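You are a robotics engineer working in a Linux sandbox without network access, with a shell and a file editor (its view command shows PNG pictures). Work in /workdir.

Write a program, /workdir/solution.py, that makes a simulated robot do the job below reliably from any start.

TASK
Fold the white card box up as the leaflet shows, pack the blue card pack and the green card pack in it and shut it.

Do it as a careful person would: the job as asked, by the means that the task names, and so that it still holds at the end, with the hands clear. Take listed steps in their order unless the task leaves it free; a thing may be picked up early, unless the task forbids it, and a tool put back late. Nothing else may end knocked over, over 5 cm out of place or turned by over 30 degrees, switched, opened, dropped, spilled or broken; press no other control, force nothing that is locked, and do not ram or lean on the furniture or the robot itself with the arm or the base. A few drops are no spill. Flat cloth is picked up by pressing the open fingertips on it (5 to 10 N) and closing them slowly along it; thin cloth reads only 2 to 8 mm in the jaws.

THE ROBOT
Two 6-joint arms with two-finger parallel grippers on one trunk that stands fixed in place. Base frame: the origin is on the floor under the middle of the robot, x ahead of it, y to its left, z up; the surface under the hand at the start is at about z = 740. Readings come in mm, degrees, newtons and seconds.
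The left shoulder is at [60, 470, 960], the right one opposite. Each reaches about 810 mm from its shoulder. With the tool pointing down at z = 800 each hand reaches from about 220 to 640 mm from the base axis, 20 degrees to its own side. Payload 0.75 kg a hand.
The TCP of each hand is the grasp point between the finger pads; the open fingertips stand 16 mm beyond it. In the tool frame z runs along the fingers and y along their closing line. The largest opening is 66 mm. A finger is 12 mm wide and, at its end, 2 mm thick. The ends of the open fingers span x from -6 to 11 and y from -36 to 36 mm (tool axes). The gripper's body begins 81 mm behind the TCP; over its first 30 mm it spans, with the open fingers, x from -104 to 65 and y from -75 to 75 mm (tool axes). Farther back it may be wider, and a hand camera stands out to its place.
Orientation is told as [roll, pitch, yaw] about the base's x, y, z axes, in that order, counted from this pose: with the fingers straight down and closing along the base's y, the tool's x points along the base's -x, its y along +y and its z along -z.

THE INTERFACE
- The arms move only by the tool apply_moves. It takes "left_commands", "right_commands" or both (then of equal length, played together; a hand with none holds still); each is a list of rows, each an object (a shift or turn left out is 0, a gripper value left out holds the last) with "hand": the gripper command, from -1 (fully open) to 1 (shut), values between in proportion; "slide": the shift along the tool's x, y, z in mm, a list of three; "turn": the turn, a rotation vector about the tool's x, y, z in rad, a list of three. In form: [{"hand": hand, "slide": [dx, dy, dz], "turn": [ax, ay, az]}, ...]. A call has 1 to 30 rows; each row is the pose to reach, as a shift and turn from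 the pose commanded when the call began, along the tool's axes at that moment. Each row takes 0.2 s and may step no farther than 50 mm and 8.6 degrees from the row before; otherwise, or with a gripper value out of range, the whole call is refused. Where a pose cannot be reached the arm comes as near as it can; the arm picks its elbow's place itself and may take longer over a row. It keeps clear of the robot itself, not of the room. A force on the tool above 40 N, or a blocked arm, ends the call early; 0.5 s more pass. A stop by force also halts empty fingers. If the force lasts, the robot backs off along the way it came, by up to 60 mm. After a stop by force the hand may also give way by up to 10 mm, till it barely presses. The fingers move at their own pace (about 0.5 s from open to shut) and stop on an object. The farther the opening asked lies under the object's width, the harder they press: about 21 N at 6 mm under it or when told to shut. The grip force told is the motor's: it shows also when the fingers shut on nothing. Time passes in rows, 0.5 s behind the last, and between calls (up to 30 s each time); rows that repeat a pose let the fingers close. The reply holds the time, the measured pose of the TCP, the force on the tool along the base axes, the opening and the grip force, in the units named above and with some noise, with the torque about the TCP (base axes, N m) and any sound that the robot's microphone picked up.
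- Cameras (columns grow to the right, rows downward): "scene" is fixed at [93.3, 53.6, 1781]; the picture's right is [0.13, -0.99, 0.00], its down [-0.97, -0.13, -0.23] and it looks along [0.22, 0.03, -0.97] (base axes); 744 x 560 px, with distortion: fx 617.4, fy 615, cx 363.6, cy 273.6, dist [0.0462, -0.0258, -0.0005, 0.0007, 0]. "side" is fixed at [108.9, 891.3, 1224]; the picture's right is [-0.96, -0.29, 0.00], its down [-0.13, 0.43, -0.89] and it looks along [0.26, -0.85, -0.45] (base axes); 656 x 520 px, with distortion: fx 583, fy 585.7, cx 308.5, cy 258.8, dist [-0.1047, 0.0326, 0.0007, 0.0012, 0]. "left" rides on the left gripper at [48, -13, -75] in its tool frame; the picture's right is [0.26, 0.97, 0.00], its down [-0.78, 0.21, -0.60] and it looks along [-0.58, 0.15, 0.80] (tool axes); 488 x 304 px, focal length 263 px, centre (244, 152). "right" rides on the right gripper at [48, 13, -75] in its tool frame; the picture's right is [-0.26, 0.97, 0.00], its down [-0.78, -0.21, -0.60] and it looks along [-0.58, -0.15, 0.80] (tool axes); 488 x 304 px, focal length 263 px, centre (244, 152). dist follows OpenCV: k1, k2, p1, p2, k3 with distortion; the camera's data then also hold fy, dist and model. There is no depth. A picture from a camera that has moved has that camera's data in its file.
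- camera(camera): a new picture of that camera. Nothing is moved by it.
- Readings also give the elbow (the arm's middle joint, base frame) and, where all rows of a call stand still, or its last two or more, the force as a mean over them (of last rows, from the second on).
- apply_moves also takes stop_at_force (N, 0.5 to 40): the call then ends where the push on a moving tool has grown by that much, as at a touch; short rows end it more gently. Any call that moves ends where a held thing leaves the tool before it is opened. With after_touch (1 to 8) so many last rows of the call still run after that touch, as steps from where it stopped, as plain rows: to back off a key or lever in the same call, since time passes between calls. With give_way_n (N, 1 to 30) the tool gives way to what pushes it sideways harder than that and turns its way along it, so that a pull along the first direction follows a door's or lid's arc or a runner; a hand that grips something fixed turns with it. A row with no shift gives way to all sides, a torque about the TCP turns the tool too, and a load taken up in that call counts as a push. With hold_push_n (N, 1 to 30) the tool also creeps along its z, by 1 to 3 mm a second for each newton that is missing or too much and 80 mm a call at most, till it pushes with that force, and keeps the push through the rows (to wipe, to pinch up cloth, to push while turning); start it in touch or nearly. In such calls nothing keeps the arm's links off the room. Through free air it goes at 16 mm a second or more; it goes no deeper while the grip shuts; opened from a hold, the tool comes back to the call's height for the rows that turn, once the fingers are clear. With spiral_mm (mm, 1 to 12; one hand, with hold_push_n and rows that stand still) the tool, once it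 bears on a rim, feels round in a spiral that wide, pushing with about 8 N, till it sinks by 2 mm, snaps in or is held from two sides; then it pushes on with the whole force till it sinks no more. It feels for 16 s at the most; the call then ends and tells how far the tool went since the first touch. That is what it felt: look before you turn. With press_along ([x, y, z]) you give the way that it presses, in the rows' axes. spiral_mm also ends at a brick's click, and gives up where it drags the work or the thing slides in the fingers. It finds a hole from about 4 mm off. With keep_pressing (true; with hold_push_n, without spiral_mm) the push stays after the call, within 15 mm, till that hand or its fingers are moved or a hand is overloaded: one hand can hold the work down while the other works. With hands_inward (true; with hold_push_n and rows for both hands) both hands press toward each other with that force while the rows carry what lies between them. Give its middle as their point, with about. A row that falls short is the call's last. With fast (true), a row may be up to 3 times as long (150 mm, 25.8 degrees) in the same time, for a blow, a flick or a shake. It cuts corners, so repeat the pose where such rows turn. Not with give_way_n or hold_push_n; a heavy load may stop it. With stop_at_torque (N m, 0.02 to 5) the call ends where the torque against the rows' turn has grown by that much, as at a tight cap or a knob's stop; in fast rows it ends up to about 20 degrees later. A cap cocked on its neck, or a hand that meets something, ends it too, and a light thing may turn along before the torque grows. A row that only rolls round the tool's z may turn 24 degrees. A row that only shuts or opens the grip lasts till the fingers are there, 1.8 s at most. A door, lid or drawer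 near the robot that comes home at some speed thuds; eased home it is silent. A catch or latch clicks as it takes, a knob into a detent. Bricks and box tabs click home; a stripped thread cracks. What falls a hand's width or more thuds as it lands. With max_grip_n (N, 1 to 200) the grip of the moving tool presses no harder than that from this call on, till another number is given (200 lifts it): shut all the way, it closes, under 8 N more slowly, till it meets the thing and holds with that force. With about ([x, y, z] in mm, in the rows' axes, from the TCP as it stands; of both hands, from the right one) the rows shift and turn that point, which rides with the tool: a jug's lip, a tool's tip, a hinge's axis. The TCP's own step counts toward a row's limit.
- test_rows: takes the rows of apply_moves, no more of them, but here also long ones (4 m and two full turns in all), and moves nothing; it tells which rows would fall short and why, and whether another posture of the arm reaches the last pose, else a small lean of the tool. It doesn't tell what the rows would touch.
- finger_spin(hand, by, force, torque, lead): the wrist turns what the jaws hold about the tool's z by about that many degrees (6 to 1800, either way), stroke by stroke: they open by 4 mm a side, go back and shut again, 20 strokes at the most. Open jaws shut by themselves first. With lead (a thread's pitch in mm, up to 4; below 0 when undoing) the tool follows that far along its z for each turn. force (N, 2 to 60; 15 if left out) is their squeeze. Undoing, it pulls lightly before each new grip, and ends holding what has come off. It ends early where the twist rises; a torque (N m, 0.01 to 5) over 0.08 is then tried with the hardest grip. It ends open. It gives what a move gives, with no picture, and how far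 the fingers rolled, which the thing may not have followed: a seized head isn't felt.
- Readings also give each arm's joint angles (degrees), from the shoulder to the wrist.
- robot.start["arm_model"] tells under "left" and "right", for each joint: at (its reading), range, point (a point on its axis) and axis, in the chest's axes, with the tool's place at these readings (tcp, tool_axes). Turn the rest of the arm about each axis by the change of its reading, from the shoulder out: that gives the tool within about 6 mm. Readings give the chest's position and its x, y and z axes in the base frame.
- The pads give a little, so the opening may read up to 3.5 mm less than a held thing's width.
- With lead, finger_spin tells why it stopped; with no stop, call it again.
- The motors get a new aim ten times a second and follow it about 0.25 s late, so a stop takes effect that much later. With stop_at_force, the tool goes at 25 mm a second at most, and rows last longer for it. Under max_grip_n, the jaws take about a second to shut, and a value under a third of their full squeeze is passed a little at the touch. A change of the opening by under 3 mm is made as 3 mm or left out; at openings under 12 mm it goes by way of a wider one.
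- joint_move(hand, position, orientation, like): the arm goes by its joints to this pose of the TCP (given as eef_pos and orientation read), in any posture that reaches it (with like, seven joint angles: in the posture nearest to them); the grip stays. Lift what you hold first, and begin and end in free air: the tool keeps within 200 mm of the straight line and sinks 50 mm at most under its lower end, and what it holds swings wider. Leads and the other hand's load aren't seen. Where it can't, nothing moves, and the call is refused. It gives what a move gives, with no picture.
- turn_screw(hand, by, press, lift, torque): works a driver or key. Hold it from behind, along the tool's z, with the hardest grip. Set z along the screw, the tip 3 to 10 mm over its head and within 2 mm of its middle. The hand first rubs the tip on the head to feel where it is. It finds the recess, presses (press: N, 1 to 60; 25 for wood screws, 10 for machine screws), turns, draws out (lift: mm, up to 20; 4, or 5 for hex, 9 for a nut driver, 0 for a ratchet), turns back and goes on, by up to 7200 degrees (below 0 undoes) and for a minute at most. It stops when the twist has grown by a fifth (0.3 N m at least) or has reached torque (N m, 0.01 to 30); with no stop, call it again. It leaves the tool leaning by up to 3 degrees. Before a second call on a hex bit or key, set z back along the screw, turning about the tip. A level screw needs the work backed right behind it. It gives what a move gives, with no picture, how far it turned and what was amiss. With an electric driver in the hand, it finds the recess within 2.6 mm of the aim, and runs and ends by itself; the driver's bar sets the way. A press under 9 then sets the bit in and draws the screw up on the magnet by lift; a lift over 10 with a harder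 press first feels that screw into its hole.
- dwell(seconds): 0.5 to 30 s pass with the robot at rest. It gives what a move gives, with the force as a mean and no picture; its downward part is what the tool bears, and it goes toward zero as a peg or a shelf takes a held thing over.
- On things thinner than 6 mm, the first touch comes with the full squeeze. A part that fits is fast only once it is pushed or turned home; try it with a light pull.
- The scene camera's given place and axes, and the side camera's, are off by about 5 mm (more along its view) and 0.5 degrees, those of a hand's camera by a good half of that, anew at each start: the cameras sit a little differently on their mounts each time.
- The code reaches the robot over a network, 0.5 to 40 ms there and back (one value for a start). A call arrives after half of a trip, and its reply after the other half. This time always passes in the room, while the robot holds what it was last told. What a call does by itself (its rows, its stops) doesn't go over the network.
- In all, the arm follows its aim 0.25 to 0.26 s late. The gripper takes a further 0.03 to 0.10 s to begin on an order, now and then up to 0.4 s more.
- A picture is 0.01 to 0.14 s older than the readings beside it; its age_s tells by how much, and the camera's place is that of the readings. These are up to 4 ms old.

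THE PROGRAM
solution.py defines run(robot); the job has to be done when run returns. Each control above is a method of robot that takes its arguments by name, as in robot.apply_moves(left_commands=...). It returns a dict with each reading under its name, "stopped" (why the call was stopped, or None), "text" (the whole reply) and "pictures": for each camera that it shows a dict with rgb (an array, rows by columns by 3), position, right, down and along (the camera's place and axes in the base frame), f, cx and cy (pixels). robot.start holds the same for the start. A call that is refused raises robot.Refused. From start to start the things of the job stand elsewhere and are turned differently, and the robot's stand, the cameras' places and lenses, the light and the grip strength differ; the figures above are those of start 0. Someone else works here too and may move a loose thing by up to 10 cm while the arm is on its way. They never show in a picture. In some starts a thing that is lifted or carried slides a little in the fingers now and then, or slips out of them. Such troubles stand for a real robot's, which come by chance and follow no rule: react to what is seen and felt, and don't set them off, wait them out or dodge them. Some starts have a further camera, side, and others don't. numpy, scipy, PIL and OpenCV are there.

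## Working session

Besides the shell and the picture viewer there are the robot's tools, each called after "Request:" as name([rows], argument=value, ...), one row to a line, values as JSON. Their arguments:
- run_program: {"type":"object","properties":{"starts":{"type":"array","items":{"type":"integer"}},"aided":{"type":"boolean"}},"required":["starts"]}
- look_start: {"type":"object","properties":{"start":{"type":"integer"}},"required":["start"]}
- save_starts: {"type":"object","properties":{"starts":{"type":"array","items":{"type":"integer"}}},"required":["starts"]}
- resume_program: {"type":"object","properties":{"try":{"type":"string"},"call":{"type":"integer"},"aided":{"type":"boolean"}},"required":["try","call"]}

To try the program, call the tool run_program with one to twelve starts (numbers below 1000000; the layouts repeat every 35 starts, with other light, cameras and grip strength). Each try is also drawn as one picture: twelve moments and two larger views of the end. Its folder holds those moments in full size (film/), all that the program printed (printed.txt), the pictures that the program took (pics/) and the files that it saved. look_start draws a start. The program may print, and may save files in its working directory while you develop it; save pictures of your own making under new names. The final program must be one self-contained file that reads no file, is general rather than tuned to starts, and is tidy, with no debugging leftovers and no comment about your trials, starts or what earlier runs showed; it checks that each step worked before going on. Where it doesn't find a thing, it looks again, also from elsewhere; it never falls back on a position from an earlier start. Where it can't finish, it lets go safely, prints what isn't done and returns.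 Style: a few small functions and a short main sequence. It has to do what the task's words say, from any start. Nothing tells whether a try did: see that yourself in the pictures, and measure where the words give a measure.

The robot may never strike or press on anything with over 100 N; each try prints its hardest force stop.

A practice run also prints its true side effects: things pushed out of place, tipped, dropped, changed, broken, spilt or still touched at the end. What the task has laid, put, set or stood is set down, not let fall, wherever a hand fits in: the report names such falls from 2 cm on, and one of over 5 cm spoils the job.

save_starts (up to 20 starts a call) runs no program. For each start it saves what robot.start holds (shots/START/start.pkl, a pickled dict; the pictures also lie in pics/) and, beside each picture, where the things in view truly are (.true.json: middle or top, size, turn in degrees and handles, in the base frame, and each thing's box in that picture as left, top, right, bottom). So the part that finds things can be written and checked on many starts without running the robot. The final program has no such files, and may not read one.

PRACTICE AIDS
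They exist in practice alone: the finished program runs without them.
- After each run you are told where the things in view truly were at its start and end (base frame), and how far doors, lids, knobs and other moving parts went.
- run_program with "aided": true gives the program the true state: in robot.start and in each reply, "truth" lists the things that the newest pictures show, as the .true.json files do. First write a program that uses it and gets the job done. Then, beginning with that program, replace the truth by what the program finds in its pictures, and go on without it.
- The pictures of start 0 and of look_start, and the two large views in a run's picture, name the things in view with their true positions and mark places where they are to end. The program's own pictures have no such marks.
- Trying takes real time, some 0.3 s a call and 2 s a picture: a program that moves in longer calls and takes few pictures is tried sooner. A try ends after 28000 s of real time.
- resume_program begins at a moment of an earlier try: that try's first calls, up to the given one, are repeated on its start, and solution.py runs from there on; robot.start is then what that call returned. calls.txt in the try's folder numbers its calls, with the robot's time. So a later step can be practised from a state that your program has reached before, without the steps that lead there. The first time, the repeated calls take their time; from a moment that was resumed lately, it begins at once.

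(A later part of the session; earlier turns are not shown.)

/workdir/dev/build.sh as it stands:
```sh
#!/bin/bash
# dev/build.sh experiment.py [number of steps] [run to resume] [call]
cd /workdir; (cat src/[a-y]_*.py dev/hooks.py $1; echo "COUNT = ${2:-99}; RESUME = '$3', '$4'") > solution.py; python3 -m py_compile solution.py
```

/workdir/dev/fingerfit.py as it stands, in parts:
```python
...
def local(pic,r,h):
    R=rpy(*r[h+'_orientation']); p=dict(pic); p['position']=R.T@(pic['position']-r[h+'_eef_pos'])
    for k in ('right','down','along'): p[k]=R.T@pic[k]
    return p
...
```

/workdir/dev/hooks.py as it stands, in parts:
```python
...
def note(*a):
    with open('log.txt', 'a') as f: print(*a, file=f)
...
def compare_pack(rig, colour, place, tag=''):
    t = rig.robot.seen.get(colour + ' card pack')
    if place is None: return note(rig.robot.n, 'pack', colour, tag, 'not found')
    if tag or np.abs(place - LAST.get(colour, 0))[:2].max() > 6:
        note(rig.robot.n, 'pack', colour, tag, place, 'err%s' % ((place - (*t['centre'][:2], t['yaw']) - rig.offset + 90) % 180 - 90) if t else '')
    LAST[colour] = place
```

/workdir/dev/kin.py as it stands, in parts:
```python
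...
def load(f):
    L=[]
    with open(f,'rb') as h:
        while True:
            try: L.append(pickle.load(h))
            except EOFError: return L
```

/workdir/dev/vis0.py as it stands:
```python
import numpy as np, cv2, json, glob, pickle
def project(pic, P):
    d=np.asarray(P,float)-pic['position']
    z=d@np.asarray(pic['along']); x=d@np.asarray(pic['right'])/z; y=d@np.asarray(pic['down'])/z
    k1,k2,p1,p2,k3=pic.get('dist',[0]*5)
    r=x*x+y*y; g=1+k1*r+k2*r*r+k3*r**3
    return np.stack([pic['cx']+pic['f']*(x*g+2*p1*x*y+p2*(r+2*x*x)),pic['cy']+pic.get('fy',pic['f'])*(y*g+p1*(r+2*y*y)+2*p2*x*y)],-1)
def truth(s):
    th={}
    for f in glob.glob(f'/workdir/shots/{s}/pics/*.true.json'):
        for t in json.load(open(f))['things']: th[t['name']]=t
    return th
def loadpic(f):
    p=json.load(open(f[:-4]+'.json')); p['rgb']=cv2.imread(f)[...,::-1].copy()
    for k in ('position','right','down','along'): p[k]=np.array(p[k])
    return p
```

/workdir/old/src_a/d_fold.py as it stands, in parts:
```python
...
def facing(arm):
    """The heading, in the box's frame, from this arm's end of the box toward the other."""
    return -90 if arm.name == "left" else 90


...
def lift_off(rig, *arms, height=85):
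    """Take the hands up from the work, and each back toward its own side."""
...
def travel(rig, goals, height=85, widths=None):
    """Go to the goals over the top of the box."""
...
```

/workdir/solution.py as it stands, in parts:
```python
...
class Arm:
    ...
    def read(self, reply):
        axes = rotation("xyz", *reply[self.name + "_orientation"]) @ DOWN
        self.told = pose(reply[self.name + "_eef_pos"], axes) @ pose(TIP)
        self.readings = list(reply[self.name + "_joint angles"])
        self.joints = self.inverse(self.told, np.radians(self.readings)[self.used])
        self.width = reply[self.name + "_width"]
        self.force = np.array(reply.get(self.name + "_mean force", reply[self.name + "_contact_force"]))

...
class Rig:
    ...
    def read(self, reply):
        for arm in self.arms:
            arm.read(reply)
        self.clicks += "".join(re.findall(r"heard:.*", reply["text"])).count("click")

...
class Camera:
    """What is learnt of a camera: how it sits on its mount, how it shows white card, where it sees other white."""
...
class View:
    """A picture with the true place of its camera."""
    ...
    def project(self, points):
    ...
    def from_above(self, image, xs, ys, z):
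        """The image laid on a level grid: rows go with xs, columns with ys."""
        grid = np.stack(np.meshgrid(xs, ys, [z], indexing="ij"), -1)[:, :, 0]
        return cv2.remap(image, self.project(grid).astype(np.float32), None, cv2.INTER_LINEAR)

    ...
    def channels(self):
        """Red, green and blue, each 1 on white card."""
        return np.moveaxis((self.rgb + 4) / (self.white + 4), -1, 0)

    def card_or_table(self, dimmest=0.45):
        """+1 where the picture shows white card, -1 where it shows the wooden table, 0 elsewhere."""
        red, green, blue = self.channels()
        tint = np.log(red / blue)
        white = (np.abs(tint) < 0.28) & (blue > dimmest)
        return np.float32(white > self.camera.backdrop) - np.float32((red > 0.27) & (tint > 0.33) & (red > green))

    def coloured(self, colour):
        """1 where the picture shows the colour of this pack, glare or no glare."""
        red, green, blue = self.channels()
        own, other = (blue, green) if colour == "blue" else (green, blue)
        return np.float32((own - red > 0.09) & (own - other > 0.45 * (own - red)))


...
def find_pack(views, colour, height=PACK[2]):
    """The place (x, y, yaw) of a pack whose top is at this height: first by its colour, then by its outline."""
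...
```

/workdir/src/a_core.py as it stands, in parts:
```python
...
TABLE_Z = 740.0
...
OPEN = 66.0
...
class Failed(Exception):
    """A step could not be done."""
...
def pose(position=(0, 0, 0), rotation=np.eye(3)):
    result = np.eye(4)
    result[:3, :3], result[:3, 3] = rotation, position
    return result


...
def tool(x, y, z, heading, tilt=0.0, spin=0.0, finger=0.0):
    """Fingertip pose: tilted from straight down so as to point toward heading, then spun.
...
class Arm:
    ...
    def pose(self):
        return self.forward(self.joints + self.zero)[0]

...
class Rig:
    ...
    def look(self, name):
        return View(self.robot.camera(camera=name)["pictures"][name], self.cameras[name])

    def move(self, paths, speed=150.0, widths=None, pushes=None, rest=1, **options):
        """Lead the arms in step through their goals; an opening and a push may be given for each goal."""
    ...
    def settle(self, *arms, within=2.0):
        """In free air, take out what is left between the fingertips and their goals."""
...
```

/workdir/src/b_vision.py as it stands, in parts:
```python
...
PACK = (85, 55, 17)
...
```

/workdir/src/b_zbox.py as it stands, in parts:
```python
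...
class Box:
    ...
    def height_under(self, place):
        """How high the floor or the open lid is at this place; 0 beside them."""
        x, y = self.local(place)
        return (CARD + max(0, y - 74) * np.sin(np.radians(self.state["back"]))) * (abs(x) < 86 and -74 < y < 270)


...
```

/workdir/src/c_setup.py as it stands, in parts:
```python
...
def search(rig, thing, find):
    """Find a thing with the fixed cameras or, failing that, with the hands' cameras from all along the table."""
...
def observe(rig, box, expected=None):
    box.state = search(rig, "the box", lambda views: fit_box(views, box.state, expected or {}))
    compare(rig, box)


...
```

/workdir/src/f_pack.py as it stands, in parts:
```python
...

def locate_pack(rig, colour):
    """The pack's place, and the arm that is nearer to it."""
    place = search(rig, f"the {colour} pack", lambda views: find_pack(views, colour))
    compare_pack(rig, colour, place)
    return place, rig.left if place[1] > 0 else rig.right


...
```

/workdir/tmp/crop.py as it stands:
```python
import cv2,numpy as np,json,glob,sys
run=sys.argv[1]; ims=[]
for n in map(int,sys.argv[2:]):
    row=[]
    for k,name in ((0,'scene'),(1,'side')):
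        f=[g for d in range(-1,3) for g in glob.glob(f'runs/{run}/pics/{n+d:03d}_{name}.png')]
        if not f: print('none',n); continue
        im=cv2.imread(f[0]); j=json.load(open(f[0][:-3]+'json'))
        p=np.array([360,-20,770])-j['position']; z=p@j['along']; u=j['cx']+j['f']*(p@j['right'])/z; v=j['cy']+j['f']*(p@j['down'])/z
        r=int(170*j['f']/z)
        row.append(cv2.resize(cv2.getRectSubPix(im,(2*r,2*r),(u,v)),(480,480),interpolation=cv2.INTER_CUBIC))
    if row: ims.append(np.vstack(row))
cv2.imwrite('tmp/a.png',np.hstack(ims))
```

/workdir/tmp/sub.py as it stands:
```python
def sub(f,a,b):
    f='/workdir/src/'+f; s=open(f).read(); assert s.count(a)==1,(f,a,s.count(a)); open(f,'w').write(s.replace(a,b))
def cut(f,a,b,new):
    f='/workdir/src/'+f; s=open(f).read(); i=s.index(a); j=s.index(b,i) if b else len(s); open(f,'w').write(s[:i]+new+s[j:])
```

```bash
cd /workdir && python3 - <<'E'
import cv2,numpy as np
d='runs/074_start307/pics/'
a=cv2.imread(d+'408_scene.png');b=cv2.imread(d+'409_side.png');c=cv2.imread(d+'417_left.png')
H=max(a.shape[0],b.shape[0]);W=a.shape[1]+b.shape[1]
o=np.zeros((H+304,W,3),np.uint8);o[:a.shape[0],:a.shape[1]]=a;o[:b.shape[0],a.shape[1]:]=b;o[H:H+c.shape[0],:c.shape[1]]=c[:304]
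cv2.imwrite('tmp/b.png',o)
E
python3 tmp/crop.py 074_start307 393 408; ls runs/074_start306; cat dev/test_find.py | head -60; cat dev/hooks.py; cat dev/x13.py
```

```text
calls.txt
film
film.png
pics
printed.txt
solution.py
import sys,pickle,time; sys.path.insert(0,'dev')
from vis0 import truth
exec(open('src/a_core.py').read()+open('src/b_vision.py').read())
np.set_printoptions(precision=1,suppress=True,linewidth=200)
class R: pass
E=[]
for s in range(35):
    st=pickle.load(open(f'shots/{s}/start.pkl','rb')); b=truth(s)['white card box']; t=np.array(b['centre'][:2]+[b['yaw']])
    v=[View(st['pictures'][n],n,None,np.zeros(6)) for n in ('scene',)]
    p=find_blank(v)
    if p is None: print(s,'none'); continue
    E.append(np.r_[p-t,fit_blank(v,p)-t])
print(np.std(E,0),np.abs(E).max(0))
for s in (14,32,33):
    out,T,am=pickle.load(open(f'runs/006_start{s}/id.pkl','rb'))
    r=R(); r.start=pickle.load(open(f'shots/{s}/start.pkl','rb')); rig=Rig(r); views=[]
    for h,rep,pic in [out[i] for i in (0,1,7,10,12,14)]:
        a=getattr(rig,h); a.read(rep); views.append(View(pic,h,a,np.zeros(6)))
    v=View(r.start['pictures']['scene'],'scene',None,np.zeros(6)); t0=time.time()
    print(fit_rig(rig,views+[v],fit_blank([v],find_blank([v]))),truth(s)['white card box']['centre'],np.degrees(rig.right.zero),views[0].given[:3,:3]@rig.mounts['right'][:3],rig.mounts['scene'],time.time()-t0)


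# ================================================================ development hooks
import pickle, glob, os, json
np.set_printoptions(suppress=True, precision=1, linewidth=220)
SH = {'white card box': 'box', 'wall top': 'rim', 'front wall': 'F', 'inner wall': 'in', 'right front ear': 'eFF', 'left front ear': 'eNF', 'right back ear': 'eFB', 'left back ear': 'eNB',
      'lid': 'lid', 'right side': 'SF', 'left side': 'SN', 'back wall': 'B', 'right lid wing': 'wF', 'left lid wing': 'wN', 'lid flap': 'flap'}
ORDER = 'SF SN eFF eNF eFB eNB F rim in B lid wF wN flap'.split()
TRUTH = {}
def note(*a):
    with open('log.txt', 'a') as f: print(*a, file=f)
def boxpts(x0, x1, y0, y1, z0, z1, d=8):
    g = np.stack(np.meshgrid(*[np.linspace(a, b, int((b - a) / d) + 2) for a, b in ((x0, x1), (y0, y1), (z0, z1))]), -1).reshape(-1, 3)
    return g[((g == [x0, y0, z0]) | (g == [x1, y1, z1])).any(1)]
BODY = np.concatenate([boxpts(-33, 35, -75, 75, -108, -76), boxpts(-108, -58, -22, 22, -143, -95), boxpts(-58, 22, -16, 16, -135, -108), boxpts(-30, 30, -38, 38, -200, -130)]) - TIP
def hand_points(arm, width):
    s = 13 if arm.name == 'right' else -13
    P = [BODY, boxpts(42, 66, s - 11, s + 13, -95, -69) - TIP]
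    for z in np.arange(0, 93, 4.0):
        x0, x1 = np.interp(z, [0, 66, 75, 92], [-4.8, -28, -20, -20]), np.interp(z, [0, 26, 55, 64, 75, 92], [4.9, 10.3, 19, 28, 20, 20])
        y0, y1 = 0.09 * min(z, 70), np.interp(z, [0, 26, 50, 70], [1.5, 12.2, 21, 25])
        for sg in (1, -1): P.append([(x, sg * (width / 2 + y), -z) for x in np.linspace(x0, x1, 5) for y in (y0, (y0 + y1) / 2, y1)])
    return np.concatenate(P)
def clearance(rig, poses=None, widths=None):
    from scipy.spatial import cKDTree
    P = [apply(poses[i] if poses else a.pose, hand_points(a, widths[i] if widths else a.width)) for i, a in enumerate(rig.arms)]
    out = {'hands': cKDTree(P[0]).query(P[1])[0].min()}
    for p, n in zip(P, 'LR'):
        out[n + 'plate'] = np.hypot(np.maximum(p[:, 0] - 176, 0), np.maximum(np.abs(p[:, 2] - 808) - 26, 0)).min()
        out[n + 'leaf'] = np.maximum((495 - p[:, 0]) * 0.81 + (p[:, 2] - 740) * 0.59, -115 - p[:, 1]).min()
        out[n + 'table'] = p[:len(BODY) + 60, 2].min() - 740
    return out
class Spy:
    def __init__(s, robot): s.r = robot; s.start = robot.start; s.Refused = robot.Refused; s.t = robot.start.get('t', 0); s.n = 0; s.seen = {}; s.take(robot.start)
    def take(s, r):
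        if 't' in r: s.t = r['t']; s.seen = {}; s.last = {k: v for k, v in r.items() if k not in ('pictures', 'truth')}
        for t in r.get('truth', []):
            k = SH.get(t['name'].replace('white card box ', ''), t['name']); TRUTH[k] = s.seen[k] = t
    def __getattr__(s, name):
        def call(**kw):
            r = getattr(s.r, name)(**kw); s.n += 1; s.take(r)
            if name != 'camera':
                extra = [l for l in r['text'].split('\n') if not l.startswith(('t:', 'left_', 'right_', 'chest', 'stops so', 'head pan')) and 'joints allow' not in l]
                if extra: note('   !! call', s.n, str(extra)[:330])
            return r
        return call
def angles(rig):
    s = rig.robot.seen; o = ''
    if 'box' in s: o = 'box%s %.0f t%.0f ' % (np.array(s['box']['centre']).astype(int), s['box']['yaw'], s['box'].get('tilt', 0))
    return o + ' '.join('%s=%.0f' % (k, s[k]['now']) for k in ORDER if k in s and abs(s[k]['now']) > 0.9)
def show(rig, tag, *arms, cams=(), frame=None):
    for c in cams:
        if c in rig.cameras: rig.look(c)
    F = np.linalg.inv(frame) if frame is not None else pose((0, 0, -740))
    o = '%d %s' % (rig.robot.n, tag)
    for a in arms:
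        o += ' %s%s e%s F%s w%.0f' % (a.name[0].upper(), (F @ a.pose)[:3, 3], F[:3, :3] @ (a.pose - a.goal)[:3, 3], a.force.round().astype(int), a.width)
    note(o, '|', angles(rig))
_send = Rig.send
def send(rig, *a):
    ok = _send(rig, *a)
    c = {k: int(v) for k, v in clearance(rig).items() if v < 8}
    if c: note('   near', rig.robot.n, c)
    with open('trace.pkl', 'ab') as f:
        pickle.dump(dict(n=rig.robot.n, t=rig.robot.t, truth=dict(rig.robot.seen), moved=[x.name for x in a[0]], **{x.name: {k: getattr(x, k) for k in 'joints zero goal_joints drag trim push force width goal pose command'.split()} for x in rig.arms}), f)
    return ok
Rig.send = send
SAVED = {}
_look = Rig.look
def look(rig, name):
    v = _look(rig, name); v.n = rig.robot.n
    with open('views.pkl', 'ab') as f:
        pickle.dump(dict(n=v.n, name=name, white=v.white, backdrop=np.packbits(v.camera.backdrop) if np.any(v.camera.backdrop) and not SAVED.get(name) and not SAVED.update({name: 1}) else None, frame=v.frame, carrier=v.carrier, truth=dict(rig.robot.seen), arms=[(a.joints + a.zero, a.width) for a in rig.arms]), f)
    return v
Rig.look = look
def checkpoint(rig, tag, **extra):
    r = rig.robot.dwell(seconds=0.5)
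    d = dict(arms=[dict(a.__dict__) for a in rig.arms], cameras={k: (c.mount, c.white, c.backdrop) for k, c in rig.cameras.items()}, extra=extra, n=rig.robot.n, truth=TRUTH, more={k: v for k, v in rig.__dict__.items() if k not in ('robot', 'arms', 'left', 'right', 'cameras', 'views')})
    import gzip; pickle.dump(d, gzip.open('cp_%.1f_%.1f_%.1f.pkz' % (r['t'], r['left_eef_pos'][0], r['right_eef_pos'][0]), 'wb'))
    note('CHECKPOINT', tag, 'call', rig.robot.n, 't', r['t'])
def begin(robot):
    import gzip
    spy = Spy(robot); r = robot.start
    if r['t'] == 0: return Rig(spy), None
    d = next(d for f in glob.glob('/workdir/runs/%s/cp_*.pkz' % RESUME[0]) if (d := pickle.load(gzip.open(f, 'rb')))['n'] == int(RESUME[1])); note('resumed', RESUME)
    rig = Rig.__new__(Rig); rig.views = []; rig.__dict__.update(d['more']); rig.robot = spy; spy.n = d['n']; rig.adrift = True
    for k, v in d['truth'].items(): TRUTH.setdefault(k, v)
    rig.left, rig.right = rig.arms = Arm.__new__(Arm), Arm.__new__(Arm)
    for a, s in zip(rig.arms, d['arms']): a.opening = OPEN; a.__dict__.update(s); a.read(r)
    rig.cameras = {k: Camera(getattr(rig, k, None)) for k in d['cameras']}
    for k, c in rig.cameras.items(): c.mount, c.white, c.backdrop = d['cameras'][k]
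    return rig, d['extra']
def true_place(rig):
    b = TRUTH['box']; ys = [b['yaw']]
    if 'B' in rig.robot.seen: ys.append(np.degrees(np.arctan2(TRUTH['B']['axis'][1], TRUTH['B']['axis'][0])))
    return np.array([b['centre'][0], b['centre'][1], np.mean(ys)]) + getattr(rig, 'offset', 0)
LONG = dict(SF='far side', SN='near side', eFF='far front ear', eNF='near front ear', eFB='far back ear', eNB='near back ear', F='front', rim='rim', B='back', lid='lid', wF='far wing', wN='near wing', flap='flap'); LONG['in'] = 'inner'
def compare(rig, box):
    o = '%d observe %s' % (rig.robot.n, box.place)
    s = rig.robot.seen
    if 'box' in s and hasattr(rig, 'offset'): o += ' err%s' % (box.place - true_place(rig))
    note(o, ' '.join('%s:%.0f%s' % (k, box.state[LONG[k]], '/%.0f' % s[k]['now'] if k in s else '') for k in ORDER if abs(box.state[LONG[k]] - LAST.get(k, 0)) > 5 or k in s and abs(box.state[LONG[k]] - s[k]['now']) > 7))
    LAST.update({k: box.state[LONG[k]] for k in ORDER})
LAST = {}
def compare_pack(rig, colour, place, tag=''):
    t = rig.robot.seen.get(colour + ' card pack')
    if place is None: return note(rig.robot.n, 'pack', colour, tag, 'not found')
    if tag or np.abs(place - LAST.get(colour, 0))[:2].max() > 6:
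        note(rig.robot.n, 'pack', colour, tag, place, 'err%s' % ((place - (*t['centre'][:2], t['yaw']) - rig.offset + 90) % 180 - 90) if t else '')
    LAST[colour] = place
def run(robot):
    rig, st = begin(robot); box = None
    try:
        if st is None:
            note('calib cameras', list(rig.cameras))
            box = find_box(rig); st = dict(state=box.state, next=0)
            if 'box' in TRUTH: rig.offset = box.place - true_place(rig); rig.offset[2] = 0; note('offset', rig.offset)
            checkpoint(rig, 'calibrated', **st)
        box = Box((0, 0, 0)); box.state = st['state']
        observe(rig, box, {k: v[1] for k, v in STEPS[st['next']][2].items()})
        for i in range(st['next'], min(len(STEPS), st['next'] + COUNT)):
            do_step(rig, box, *STEPS[i][1:])
            checkpoint(rig, STEPS[i][0], state=box.state, next=i + 1)
        rig.robot.dwell(seconds=10); show(rig, 'end')
    except Failed as e:
        note('FAILED', e); show(rig, 'failed', *rig.arms, cams=['side', 'scene'])
```

View /workdir/tmp/b.png

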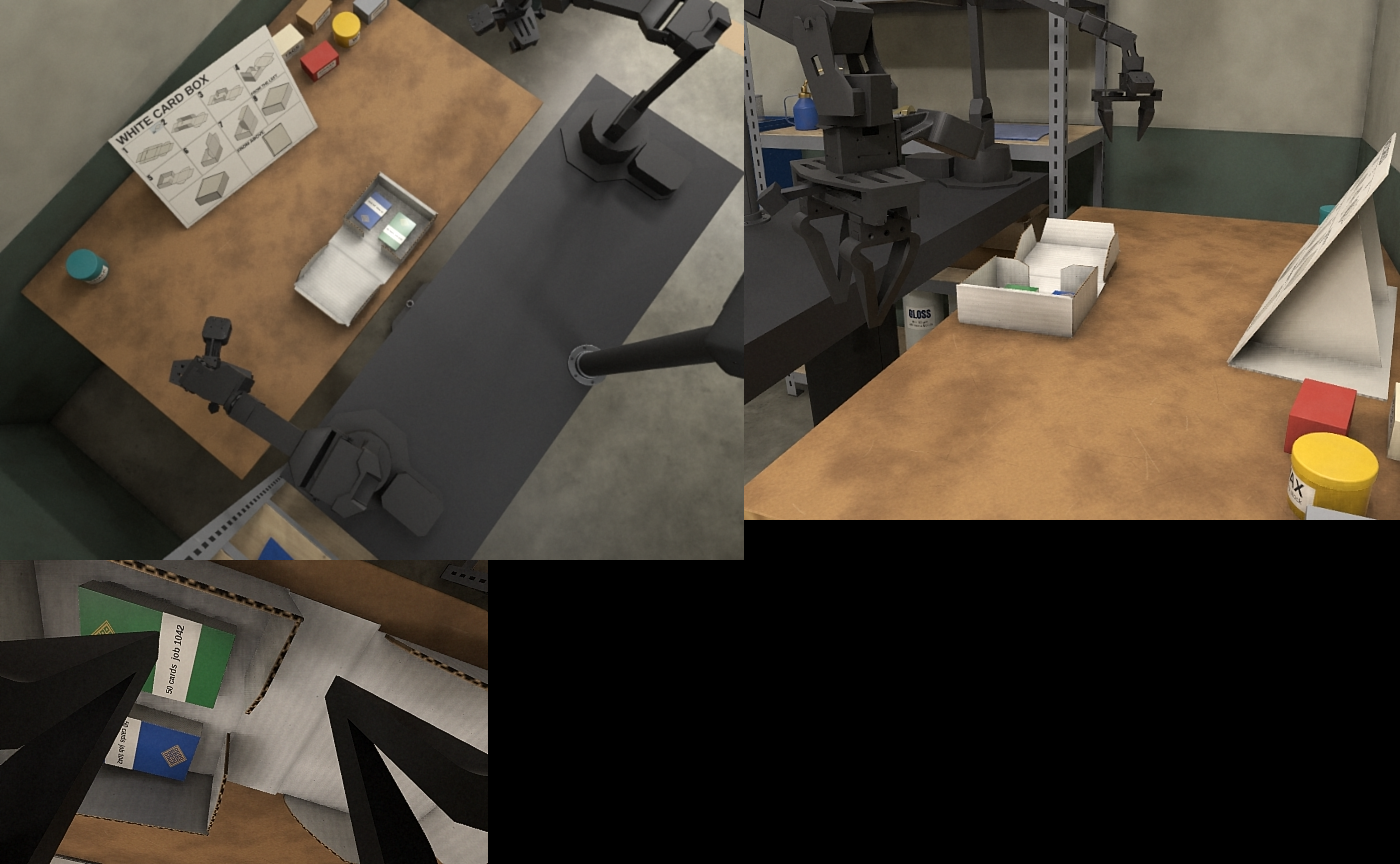

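```bash
cd /workdir && cat > tmp/p1.py <<'E'
import json,sys
from PIL import Image
exec(open('solution.py').read())
np.set_printoptions(precision=2,suppress=True,linewidth=200)
def pic(f):
    j=json.load(open(f[:-3]+'json')); j['rgb']=np.array(Image.open(f).convert('RGB')); return j
d='runs/074_start307/pics/'
import glob
cams={n:Camera(None) for n in ('scene','side')}
for n,c in cams.items():
    f=sorted(glob.glob(d+f'*_{n}.png'))[1]; c.white=View(pic(f),c).white; print(f,c.white)
views=[View(pic(d+'408_scene.png'),cams['scene']),View(pic(d+'409_side.png'),cams['side'])]
for col in ('blue','green'):
    print(col,find_pack(views,col),find_pack(views[:1],col),find_pack(views[1:],col))
xs,ys=np.arange(230,470,0.5),np.arange(-120,160,0.5)
rows=[]
for v in views:
    rows.append(np.hstack([v.from_above(v.rgb,xs,ys,757)]+[np.repeat(v.from_above(m,xs,ys,757)[...,None],3,2) for m in (255*v.coloured('green'),127+127*v.card_or_table())]))
Image.fromarray(np.uint8(np.vstack(rows))).save('tmp/b.png')
v=views[0]
for p in [(322,y,760) for y in range(-42,42,6)]:
    u=v.project(np.array([p]))[0].round().astype(int); print(p,v.rgb[u[1],u[0]],v.channels()[:,u[1],u[0]])
E
python3 tmp/p1.py
```

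```text
runs/074_start307/pics/005_scene.png [211.98 206.63 194.36]
runs/074_start307/pics/006_side.png [243.05 234.37 220.56]
blue [409. -14.  84.] [407. -14.  87.] None
green [308.  38.   3.] None [310.   59.  112.5]
(322, -42, 760) [238.76 243.53 227.26] [1.12 1.18 1.17]
(322, -36, 760) [236.3  241.36 222.36] [1.11 1.16 1.14]
(322, -30, 760) [224.84 233.68 214.66] [1.06 1.13 1.1 ]
(322, -24, 760) [205.15 222.86 203.46] [0.97 1.08 1.05]
(322, -18, 760) [202.22 221.82 200.58] [0.95 1.07 1.03]
(322, -12, 760) [201.43 219.52 199.14] [0.95 1.06 1.02]
(322, -6, 760) [236.63 243.34 233.81] [1.11 1.17 1.2 ]
(322, 0, 760) [250.59 250.49 247.68] [1.18 1.21 1.27]
(322, 6, 760) [249.91 249.29 245.6 ] [1.18 1.2  1.26]
(322, 12, 760) [239.25 244.45 234.97] [1.13 1.18 1.2 ]
(322, 18, 760) [207.52 220.45 202.66] [0.98 1.07 1.04]
(322, 24, 760) [193.53 212.21 190.9 ] [0.91 1.03 0.98]
(322, 30, 760) [193.81 210.68 190.  ] [0.92 1.02 0.98]
(322, 36, 760) [105.39 107.58  94.72] [0.51 0.53 0.5 ]
```

View /workdir/tmp/b.png

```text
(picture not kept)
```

```bash
cd /workdir; md5sum solution.py; grep -n joint_move runs/074_start30[56]/calls.txt; ls runs/074_start306/pics | grep png | tr '\n' ' '; echo; awk '$4!="apply_moves"{printf "%s:%s:%s ",$1,$2,substr($4,1,3)}' runs/074_start306/calls.txt; echo; cat dev/x9.py; cat dev/x11.py; cat dev/x13.py; cat src/f_pack.py | sed -n 40,120p
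```

```text
dbfb2ae0477ddbd34bd2ad46bc87933f  solution.py
runs/074_start305/calls.txt:2:2 4.5 s joint_move
runs/074_start305/calls.txt:3:3 5.2 s joint_move
runs/074_start306/calls.txt:2:2 4.1 s joint_move
runs/074_start306/calls.txt:3:3 4.8 s joint_move
runs/074_start306/calls.txt:93:93 224.5 s joint_move
runs/074_start306/calls.txt:94:94 225.3 s joint_move
runs/074_start306/calls.txt:104:104 248.5 s joint_move
runs/074_start306/calls.txt:105:105 249.3 s joint_move
000_left.png 000_right.png 000_scene.png 000_side.png 004_scene.png 005_side.png 007_left.png 010_left.png 012_left.png 015_left.png 017_left.png 020_left.png 024_right.png 027_right.png 029_right.png 032_right.png 034_right.png 037_right.png 041_scene.png 042_side.png 049_scene.png 050_side.png 057_scene.png 058_side.png 065_scene.png 066_side.png 093_scene.png 094_side.png 100_scene.png 101_side.png 107_scene.png 108_side.png 119_scene.png 120_side.png 131_scene.png 132_side.png 156_scene.png 157_side.png 163_scene.png 164_side.png 169_scene.png 170_side.png 190_scene.png 191_side.png 211_scene.png 212_side.png 232_scene.png 233_side.png 258_scene.png 259_side.png 278_scene.png 279_side.png 293_scene.png 294_side.png 304_scene.png 305_side.png 311_scene.png 312_side.png 336_scene.png 337_side.png 343_scene.png 344_side.png 367_scene.png 368_side.png 384_scene.png 385_side.png 395_scene.png 396_side.png 399_right.png 409_scene.png 410_side.png 413_left.png 424_scene.png 425_side.png 455_scene.png 456_side.png 
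2:4.1:joi 3:4.8:joi 4:4.8:cam 5:4.9:cam 7:8.8:cam 9:11.9:cam 11:15.2:cam 13:18.8:cam 15:22.1:cam 17:26.7:cam 20:35.2:cam 22:38.3:cam 24:41.7:cam 26:45.2:cam 28:48.6:cam 30:53.1:cam 33:59.8:cam 34:59.8:cam 39:79.2:cam 40:79.2:cam 45:94.6:cam 46:94.6:cam 51:108.6:cam 52:108.7:cam 60:134.9:dwe 68:161.7:dwe 72:170.4:cam 73:170.4:cam 78:187.8:cam 79:187.8:cam 84:201.9:cam 85:201.9:cam 93:224.5:joi 94:225.3:joi 95:225.3:cam 96:225.3:cam 104:248.5:joi 105:249.3:joi 106:249.3:cam 107:249.3:cam 115:276.0:dwe 123:303.2:dwe 127:311.8:cam 128:311.8:cam 133:328.3:cam 134:328.4:cam 139:342.4:cam 140:342.5:cam 147:368.8:dwe 154:389.1:dwe 158:396.5:cam 159:396.6:cam 166:424.9:dwe 173:445.2:dwe 177:452.8:cam 178:452.8:cam 193:495.7:dwe 197:504.1:cam 198:504.1:cam 208:542.0:dwe 219:579.2:dwe 221:583.7:cam 222:583.7:cam 229:610.9:dwe 236:629.7:dwe 240:636.9:cam 241:637.0:cam 254:672.8:cam 255:672.9:cam 261:702.6:dwe 264:708.9:cam 265:708.9:cam 271:725.3:cam 272:725.4:cam 282:752.9:dwe 290:779.2:dwe 295:789.2:cam 296:789.2:cam 302:802.2:cam 303:802.2:cam 312:828.7:dwe 320:854.9:dwe 325:864.9:cam 326:864.9:cam 339:903.8:dwe 342:910.1:cam 343:910.2:cam 353:930.1:cam 354:930.1:cam 357:934.7:cam 367:954.4:cam 368:954.4:cam 371:961.8:cam 382:985.4:cam 383:985.5:cam 399:1032.5:dwe 410:1065.3:dwe 412:1069.1:cam 413:1069.1:cam 
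def run(robot):
    rig, st = begin(robot); box = None
    try:
        if st is None:
            note('calib cameras', list(rig.cameras))
            if round(robot.start['left_eef_pos'][0] * 10) % 2: rig.cameras.pop('side', None); note('calib without side')
            box = find_box(rig); st = dict(state=box.state, next=0)
            if 'box' in TRUTH: rig.offset = box.place - true_place(rig); rig.offset[2] = 0; note('offset', rig.offset)
            checkpoint(rig, 'calibrated', **st)
        box = Box((0, 0, 0)); box.state = st['state']
        if st['next']: observe(rig, box)
        for i in range(st['next'], min(len(STEPS), st['next'] + COUNT)):
            do_step(rig, box, *STEPS[i][1:])
            checkpoint(rig, STEPS[i][0], state=box.state, next=i + 1)
        rig.robot.dwell(seconds=10); show(rig, 'end')
    except Failed as e:
        note('FAILED', e); show(rig, 'failed', *rig.arms, cams=['side', 'scene'])
def run(robot):
    rig, st = begin(robot); box = None
    try:
        if st is None:
            note('calib cameras', list(rig.cameras))
            box = find_box(rig); st = dict(state=box.state, next=0)
            if 'box' in TRUTH: rig.offset = box.place - true_place(rig); rig.offset[2] = 0; note('offset', rig.offset)
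            checkpoint(rig, 'calibrated', **st)
        box = Box((0, 0, 0)); box.state = st['state']
        if st['next']: observe(rig, box)
        for i in range(st['next'], min(len(STEPS), st['next'] + COUNT)):
            do_step(rig, box, *STEPS[i][1:])
            checkpoint(rig, STEPS[i][0], state=box.state, next=i + 1)
        rig.robot.dwell(seconds=10); show(rig, 'end')
    except Failed as e:
        note('FAILED', e); show(rig, 'failed', *rig.arms, cams=['side', 'scene'])
def run(robot):
    rig, st = begin(robot); box = None
    try:
        if st is None:
            note('calib cameras', list(rig.cameras))
            box = find_box(rig); st = dict(state=box.state, next=0)
            if 'box' in TRUTH: rig.offset = box.place - true_place(rig); rig.offset[2] = 0; note('offset', rig.offset)
            checkpoint(rig, 'calibrated', **st)
        box = Box((0, 0, 0)); box.state = st['state']
        observe(rig, box, {k: v[1] for k, v in STEPS[st['next']][2].items()})
        for i in range(st['next'], min(len(STEPS), st['next'] + COUNT)):
            do_step(rig, box, *STEPS[i][1:])
            checkpoint(rig, STEPS[i][0], state=box.state, next=i + 1)
        rig.robot.dwell(seconds=10); show(rig, 'end')
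    except Failed as e:
        note('FAILED', e); show(rig, 'failed', *rig.arms, cams=['side', 'scene'])
        drag(rig, {arm: [start, shifted(start, *(spot - place[:2]))]}, 8, 0.25, 20)
        observe(rig, box)


def take_pack(rig, box, colour):
    """Look at the pack from close by, then grip it by its long sides. Gives the arm that holds it."""
    place, arm = locate_pack(rig, colour)
    base = box.height_under(place)

    def hand(back, height):
        least = facing(arm) / 3 - 90
        return tool(*place[:2], TABLE_Z + height, least + (place[2] - least) % 180) @ pose((back, 0, 0))

    travel(rig, {arm: hand(20, 75 + base)}, 120, {arm: OPEN})
    rig.move({arm: arm.goal}, rest=2)
    closer = find_pack([rig.look(arm.name)], colour, base + PACK[2])
    compare_pack(rig, colour, closer, 'close')
    if closer is None or np.linalg.norm((closer - place)[:2]) > 20:
        raise Failed(f"the {colour} pack is no longer where it was")
    place = closer
    rig.move({arm: [hand(0, 70 + base), hand(0, 28 + base)]})
    rig.settle(arm, within=1.5)
    rig.move({arm: hand(0, 4 + base)}, 40, rest=2)
    if arm.miss[2] > 7:
        raise Failed("a finger has come down on something")
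    rig.move({}, widths={arm: 0}, rest=4, max_grip_n=12)
    show(rig, 'gripped', arm)
    check_grip(arm)
    return arm


def check_grip(arm):
    if not PACK[1] - 4 < arm.width < PACK[1] + 2:
        raise Failed("the pack is not in the fingers")


def stow_pack(rig, box, colour):
    bring_box(rig, box, HOME, carry)
    slide_pack_aside(rig, box, colour)
    arm = take_pack(rig, box, colour)
    slot = box.frame @ tool(*SLOTS[colour], CARD + 4, facing(arm))
    travel(rig, {arm: shifted(slot, z=70)}, 120 if arm.goal[1, 3] > slot[1, 3] else 85)
    check_grip(arm)
    rig.move({arm: shifted(slot, z=14)}, 60)
    rig.move({arm: slot}, 25, pushes={arm: (0, 0, -3)}, rest=2)
    show(rig, 'set', arm)
    check_grip(arm)
    rig.move({}, widths={arm: 61}, pushes={arm: (0, 0, 0)}, rest=2, max_grip_n=200)
    lift_off(rig, arm, height=120)
    observe(rig, box)
    x, y = box.local(locate_pack(rig, colour)[0])
    if abs(x) > 68 or abs(y) > 55:
        raise Failed(f"the {colour} pack does not lie in the box")
```

View /workdir/runs/074_start306/film.png

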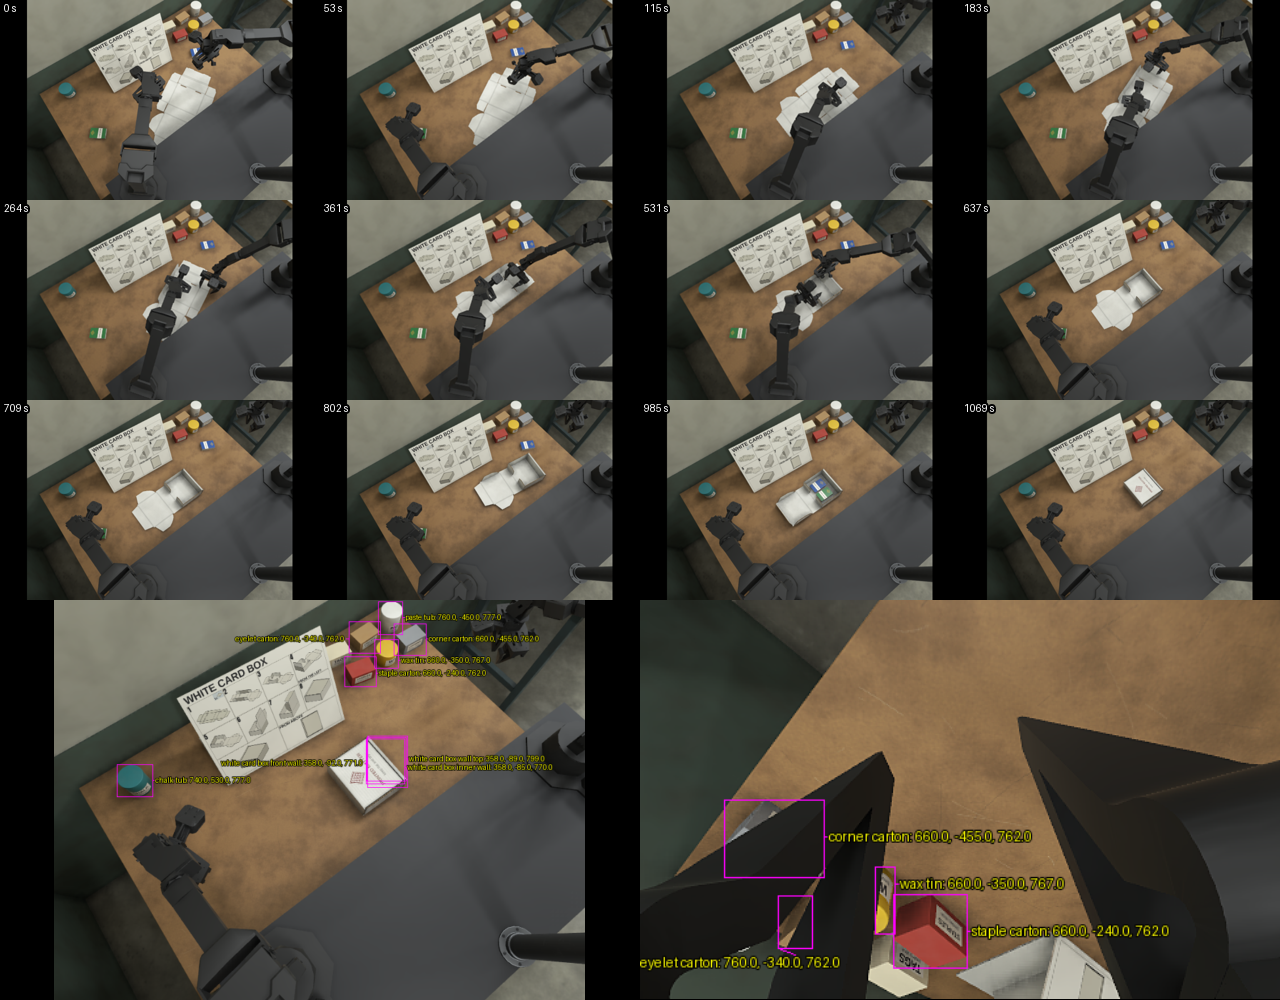

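```bash
cd /workdir && python3 - <<'E'
exec(open('tmp/sub.py').read())
sub('f_pack.py','''def locate_pack(rig, colour):
    """The pack's place, and the arm that is nearer to it."""
    place = search(rig, f"the {colour} pack", lambda views: find_pack(views, colour))
''','''def locate_pack(rig, colour, *close_views):
    """The pack's place, and the arm that is nearer to it."""
    place = search(rig, f"the {colour} pack", lambda views: find_pack([*views, *close_views], colour))
''')
sub('f_pack.py','''def take_pack(rig, box, colour):
    """Look at the pack from close by, then grip it by its long sides. Gives the arm that holds it."""
    place, arm = locate_pack(rig, colour)
    base = box.height_under(place)

    def hand(back, height):
        least = facing(arm) / 3 - 90
        return tool(*place[:2], TABLE_Z + height, least + (place[2] - least) % 180) @ pose((back, 0, 0))

    travel(rig, {arm: hand(20, 75 + base)}, 120, {arm: OPEN})
    rig.move({arm: arm.goal}, rest=2)
    closer = find_pack([rig.look(arm.name)], colour, base + PACK[2])
    compare_pack(rig, colour, closer, 'close')
    if closer is None or np.linalg.norm((closer - place)[:2]) > 20:
        raise Failed(f"the {colour} pack is no longer where it was")
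    place = closer
    rig.move({arm: [hand(0, 70 + base), hand(0, 28 + base)]})
    rig.settle(arm, within=1.5)
    rig.move({arm: hand(0, 4 + base)}, 40, rest=2)
''','''def at_pack(box, arm, place, height):
    """The fingertips astride a pack at this place, so high over what it lies on."""
    least = facing(arm) / 3 - 90
    return tool(*place[:2], TABLE_Z + box.height_under(place) + height, least + (place[2] - least) % 180)


def look_closely(rig, box, colour):
    """Bring a hand's camera over the pack. Gives the pack's place and that arm."""
    place, arm = locate_pack(rig, colour)
    for _ in range(3):
        travel(rig, {arm: at_pack(box, arm, place, 75) @ pose((20, 0, 0))}, 120, {arm: OPEN})
        rig.move({arm: arm.goal}, rest=2)
        expected, place = place, find_pack([rig.look(arm.name)], colour, box.height_under(place) + PACK[2])
        compare_pack(rig, colour, place, 'close')
        if place is None or (distance := np.linalg.norm((place - expected)[:2])) > 120:
            break
        if distance < 20:
            return place, arm
    raise Failed(f"the {colour} pack is no longer where it was")


def take_pack(rig, box, colour):
    """Grip the pack by its long sides. Gives the arm that holds it."""
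    place, arm = look_closely(rig, box, colour)
    rig.move({arm: [at_pack(box, arm, place, height) for height in (70, 28)]})
    rig.settle(arm, within=1.5)
    rig.move({arm: at_pack(box, arm, place, 4)}, 40, rest=2)
''')
sub('f_pack.py','''    lift_off(rig, arm, height=120)
    observe(rig, box)
    x, y = box.local(locate_pack(rig, colour)[0])
''','''    lift_off(rig, arm, height=120)
    close = rig.look(arm.name)  # glare and the walls may hide the pack from the fixed cameras
    observe(rig, box)
    x, y = box.local(locate_pack(rig, colour, close)[0])
    note('pack in box at', round(x), round(y), find_pack([close], colour), find_pack(rig.views, colour))
''')
E
sed -n 1,22p src/f_pack.py; sed -n '/^def pry_up/,/^def fold_over/p' src/d_fold.py; grep -n -B8 -A3 -i 'force' runs/072_start152/log.txt | cut -c1-250 | head -50; dev/build.sh dev/x11.py; cat tmp/t8.py
```

```text
# ---------------------------------------------------------------- the packs

SLOTS = {"blue": (31, 8), "green": (-31, 8)}  # where the packs go, in the box's frame
BUSY = [(150, 520, -275, 335), (345, 420, -355, 460), (-100, 235, -900, 900)]  # the box, low hands, the robot


def locate_pack(rig, colour, *close_views):
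    """The pack's place, and the arm that is nearer to it."""
    place = search(rig, f"the {colour} pack", lambda views: find_pack([*views, *close_views], colour))
    compare_pack(rig, colour, place)
    return place, rig.left if place[1] > 0 else rig.right


def lies_well(arm, x, y, margin):
    """Whether a pack here is out of the way of the folding and within easy reach."""
    return arm.stretch(tool(x, y, TABLE_Z, 0)) + margin < 600 and not any(
        x0 - margin < x < x1 + margin and y0 - margin < y < y1 + margin for x0, x1, y0, y1 in BUSY)


def free_spot(rig, arm, place):
def pry_up(rig, crease, holder):
    """Raise a flat panel: thrust a fingertip against its edge, and carry the edge up by friction."""
    arm, weight = crease.arm, holder.push
    beside, against = [lowered(crease.hand(crease.width + gap, 0), -1) for gap in (6.5, 0)]
    travel(rig, {arm: shifted(beside, z=14)}, widths={arm: OPEN})
    rig.settle(arm, within=3)
    rig.move({arm: [beside, against]}, 25, pushes={arm: [(0, 0, -2), crease.force(0, 5, -3.3)]})
    show(rig, 'beside', arm, holder, frame=crease.frame)
    for angles in ([0], [7, 14, 21], [30, 41, 52]):
        lifts = np.interp(angles, (0, 7, 21, 60), (-3, 1.5, 4, 3))
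        forces = np.array([crease.force(a, 14 * (1 - a / 250), lift) for a, lift in zip(angles, lifts)])
        rig.move({arm: [shifted(crease.hand(crease.width, a), z=-1.5) for a in angles]}, 15, rest=2,
                 pushes={arm: forces, holder: weight - forces * (0.8, 0.8, 0)})
        show(rig, 'pry %d' % angles[-1], arm, frame=crease.frame)
    rig.wait(4)
    rig.move({arm: [arm.goal, shifted(arm.goal, z=25)]}, 60, pushes={arm: (0, 0, 0), holder: weight})
    show(rig, 'pried')


def fold_over(rig, crease, holder, top):
12-aside green [333. 435. 120.] (np.float64(335.0), np.float64(525.0))
13-   fit 1.06
14-43 observe [330.8   9.9  16.5] err[0.  0.2 0.5] 
15-43 pack green  [336. 520. 120.] err[-0.8 -2.6  0. ]
16-   fit 1.07
17-48 observe [324.5 -12.4   3.6] err[-0.4 -0.  -0.4] 
18-52 beside R[26.2 -0.4  5.3] e[ 0.9 -0.4  1.3] F[12  4  0] w66 L[-117.    29.6    3.5] e[-0.6 -0.4 -0.3] F[-1  3 24] w40 | box[333 -17 741] 4 t0 
19-53 pry 0 R[24.7 -1.4  5.3] e[-0.5 -1.4  0.5] F[20  3 -1] w66 | box[332 -18 741] 3 t0 
20:   !! call 54 ['stopped in row 3 (left hand): the force on the tool passed its limit at 40 N (the readings are from after the stop); the commanded pose is now the measured one']
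21-   fit 1.07
22-60 observe [321.7 -14.6   2.4] err[-0.2 -0.3  0.4] SF:23
23:RETRY stopped in row 3 (left hand): the force on the tool passed its limit at 40 N (the readings are from after the stop); the commanded pose is now the measured one ['far side']
24-64 beside R[26.8 -1.1  5.1] e[ 1.6 -1.1  1.1] F[10  1 -1] w66 L[-118.4   29.2    3.4] e[-2.  -0.8 -0.4] F[-3  5 25] w40 | box[331 -19 741] 2 t0 
25-65 pry 0 R[25.5 -1.7  5.1] e[ 0.3 -1.7  0.3] F[20  2 -1] w66 | box[330 -19 741] 2 t0 
26-66 pry 21 R[19.2 -3.3 24.2] e[-2.2 -3.3 -1.3] F[16  1 -2] w66 | box[327 -19 741] 1 t0 SF=19
exec(open('/workdir/dev/env.py').read())
run=sys.argv[1]; a0,a1=map(int,sys.argv[2:4])
for d in records('runs/'+run+'/trace.pkl'):
    if a0<=d['n']<=a1:
        t=d['truth']
        print(d['n'],*['%s%s e%s F%s w%.0f'%(a[0],(x:=d[a])['pose'][:3,3].round().astype(int),(x['pose']-x['goal'])[:3,3].round().astype(int),x['force'].round().astype(int),x['width']) for a in d['moved']],'|',np.round(t['box']['centre']).astype(int) if 'box' in t else '',*['%s=%.0f'%(k,t[k]['now']) for k in sys.argv[4:] if k in t])
```

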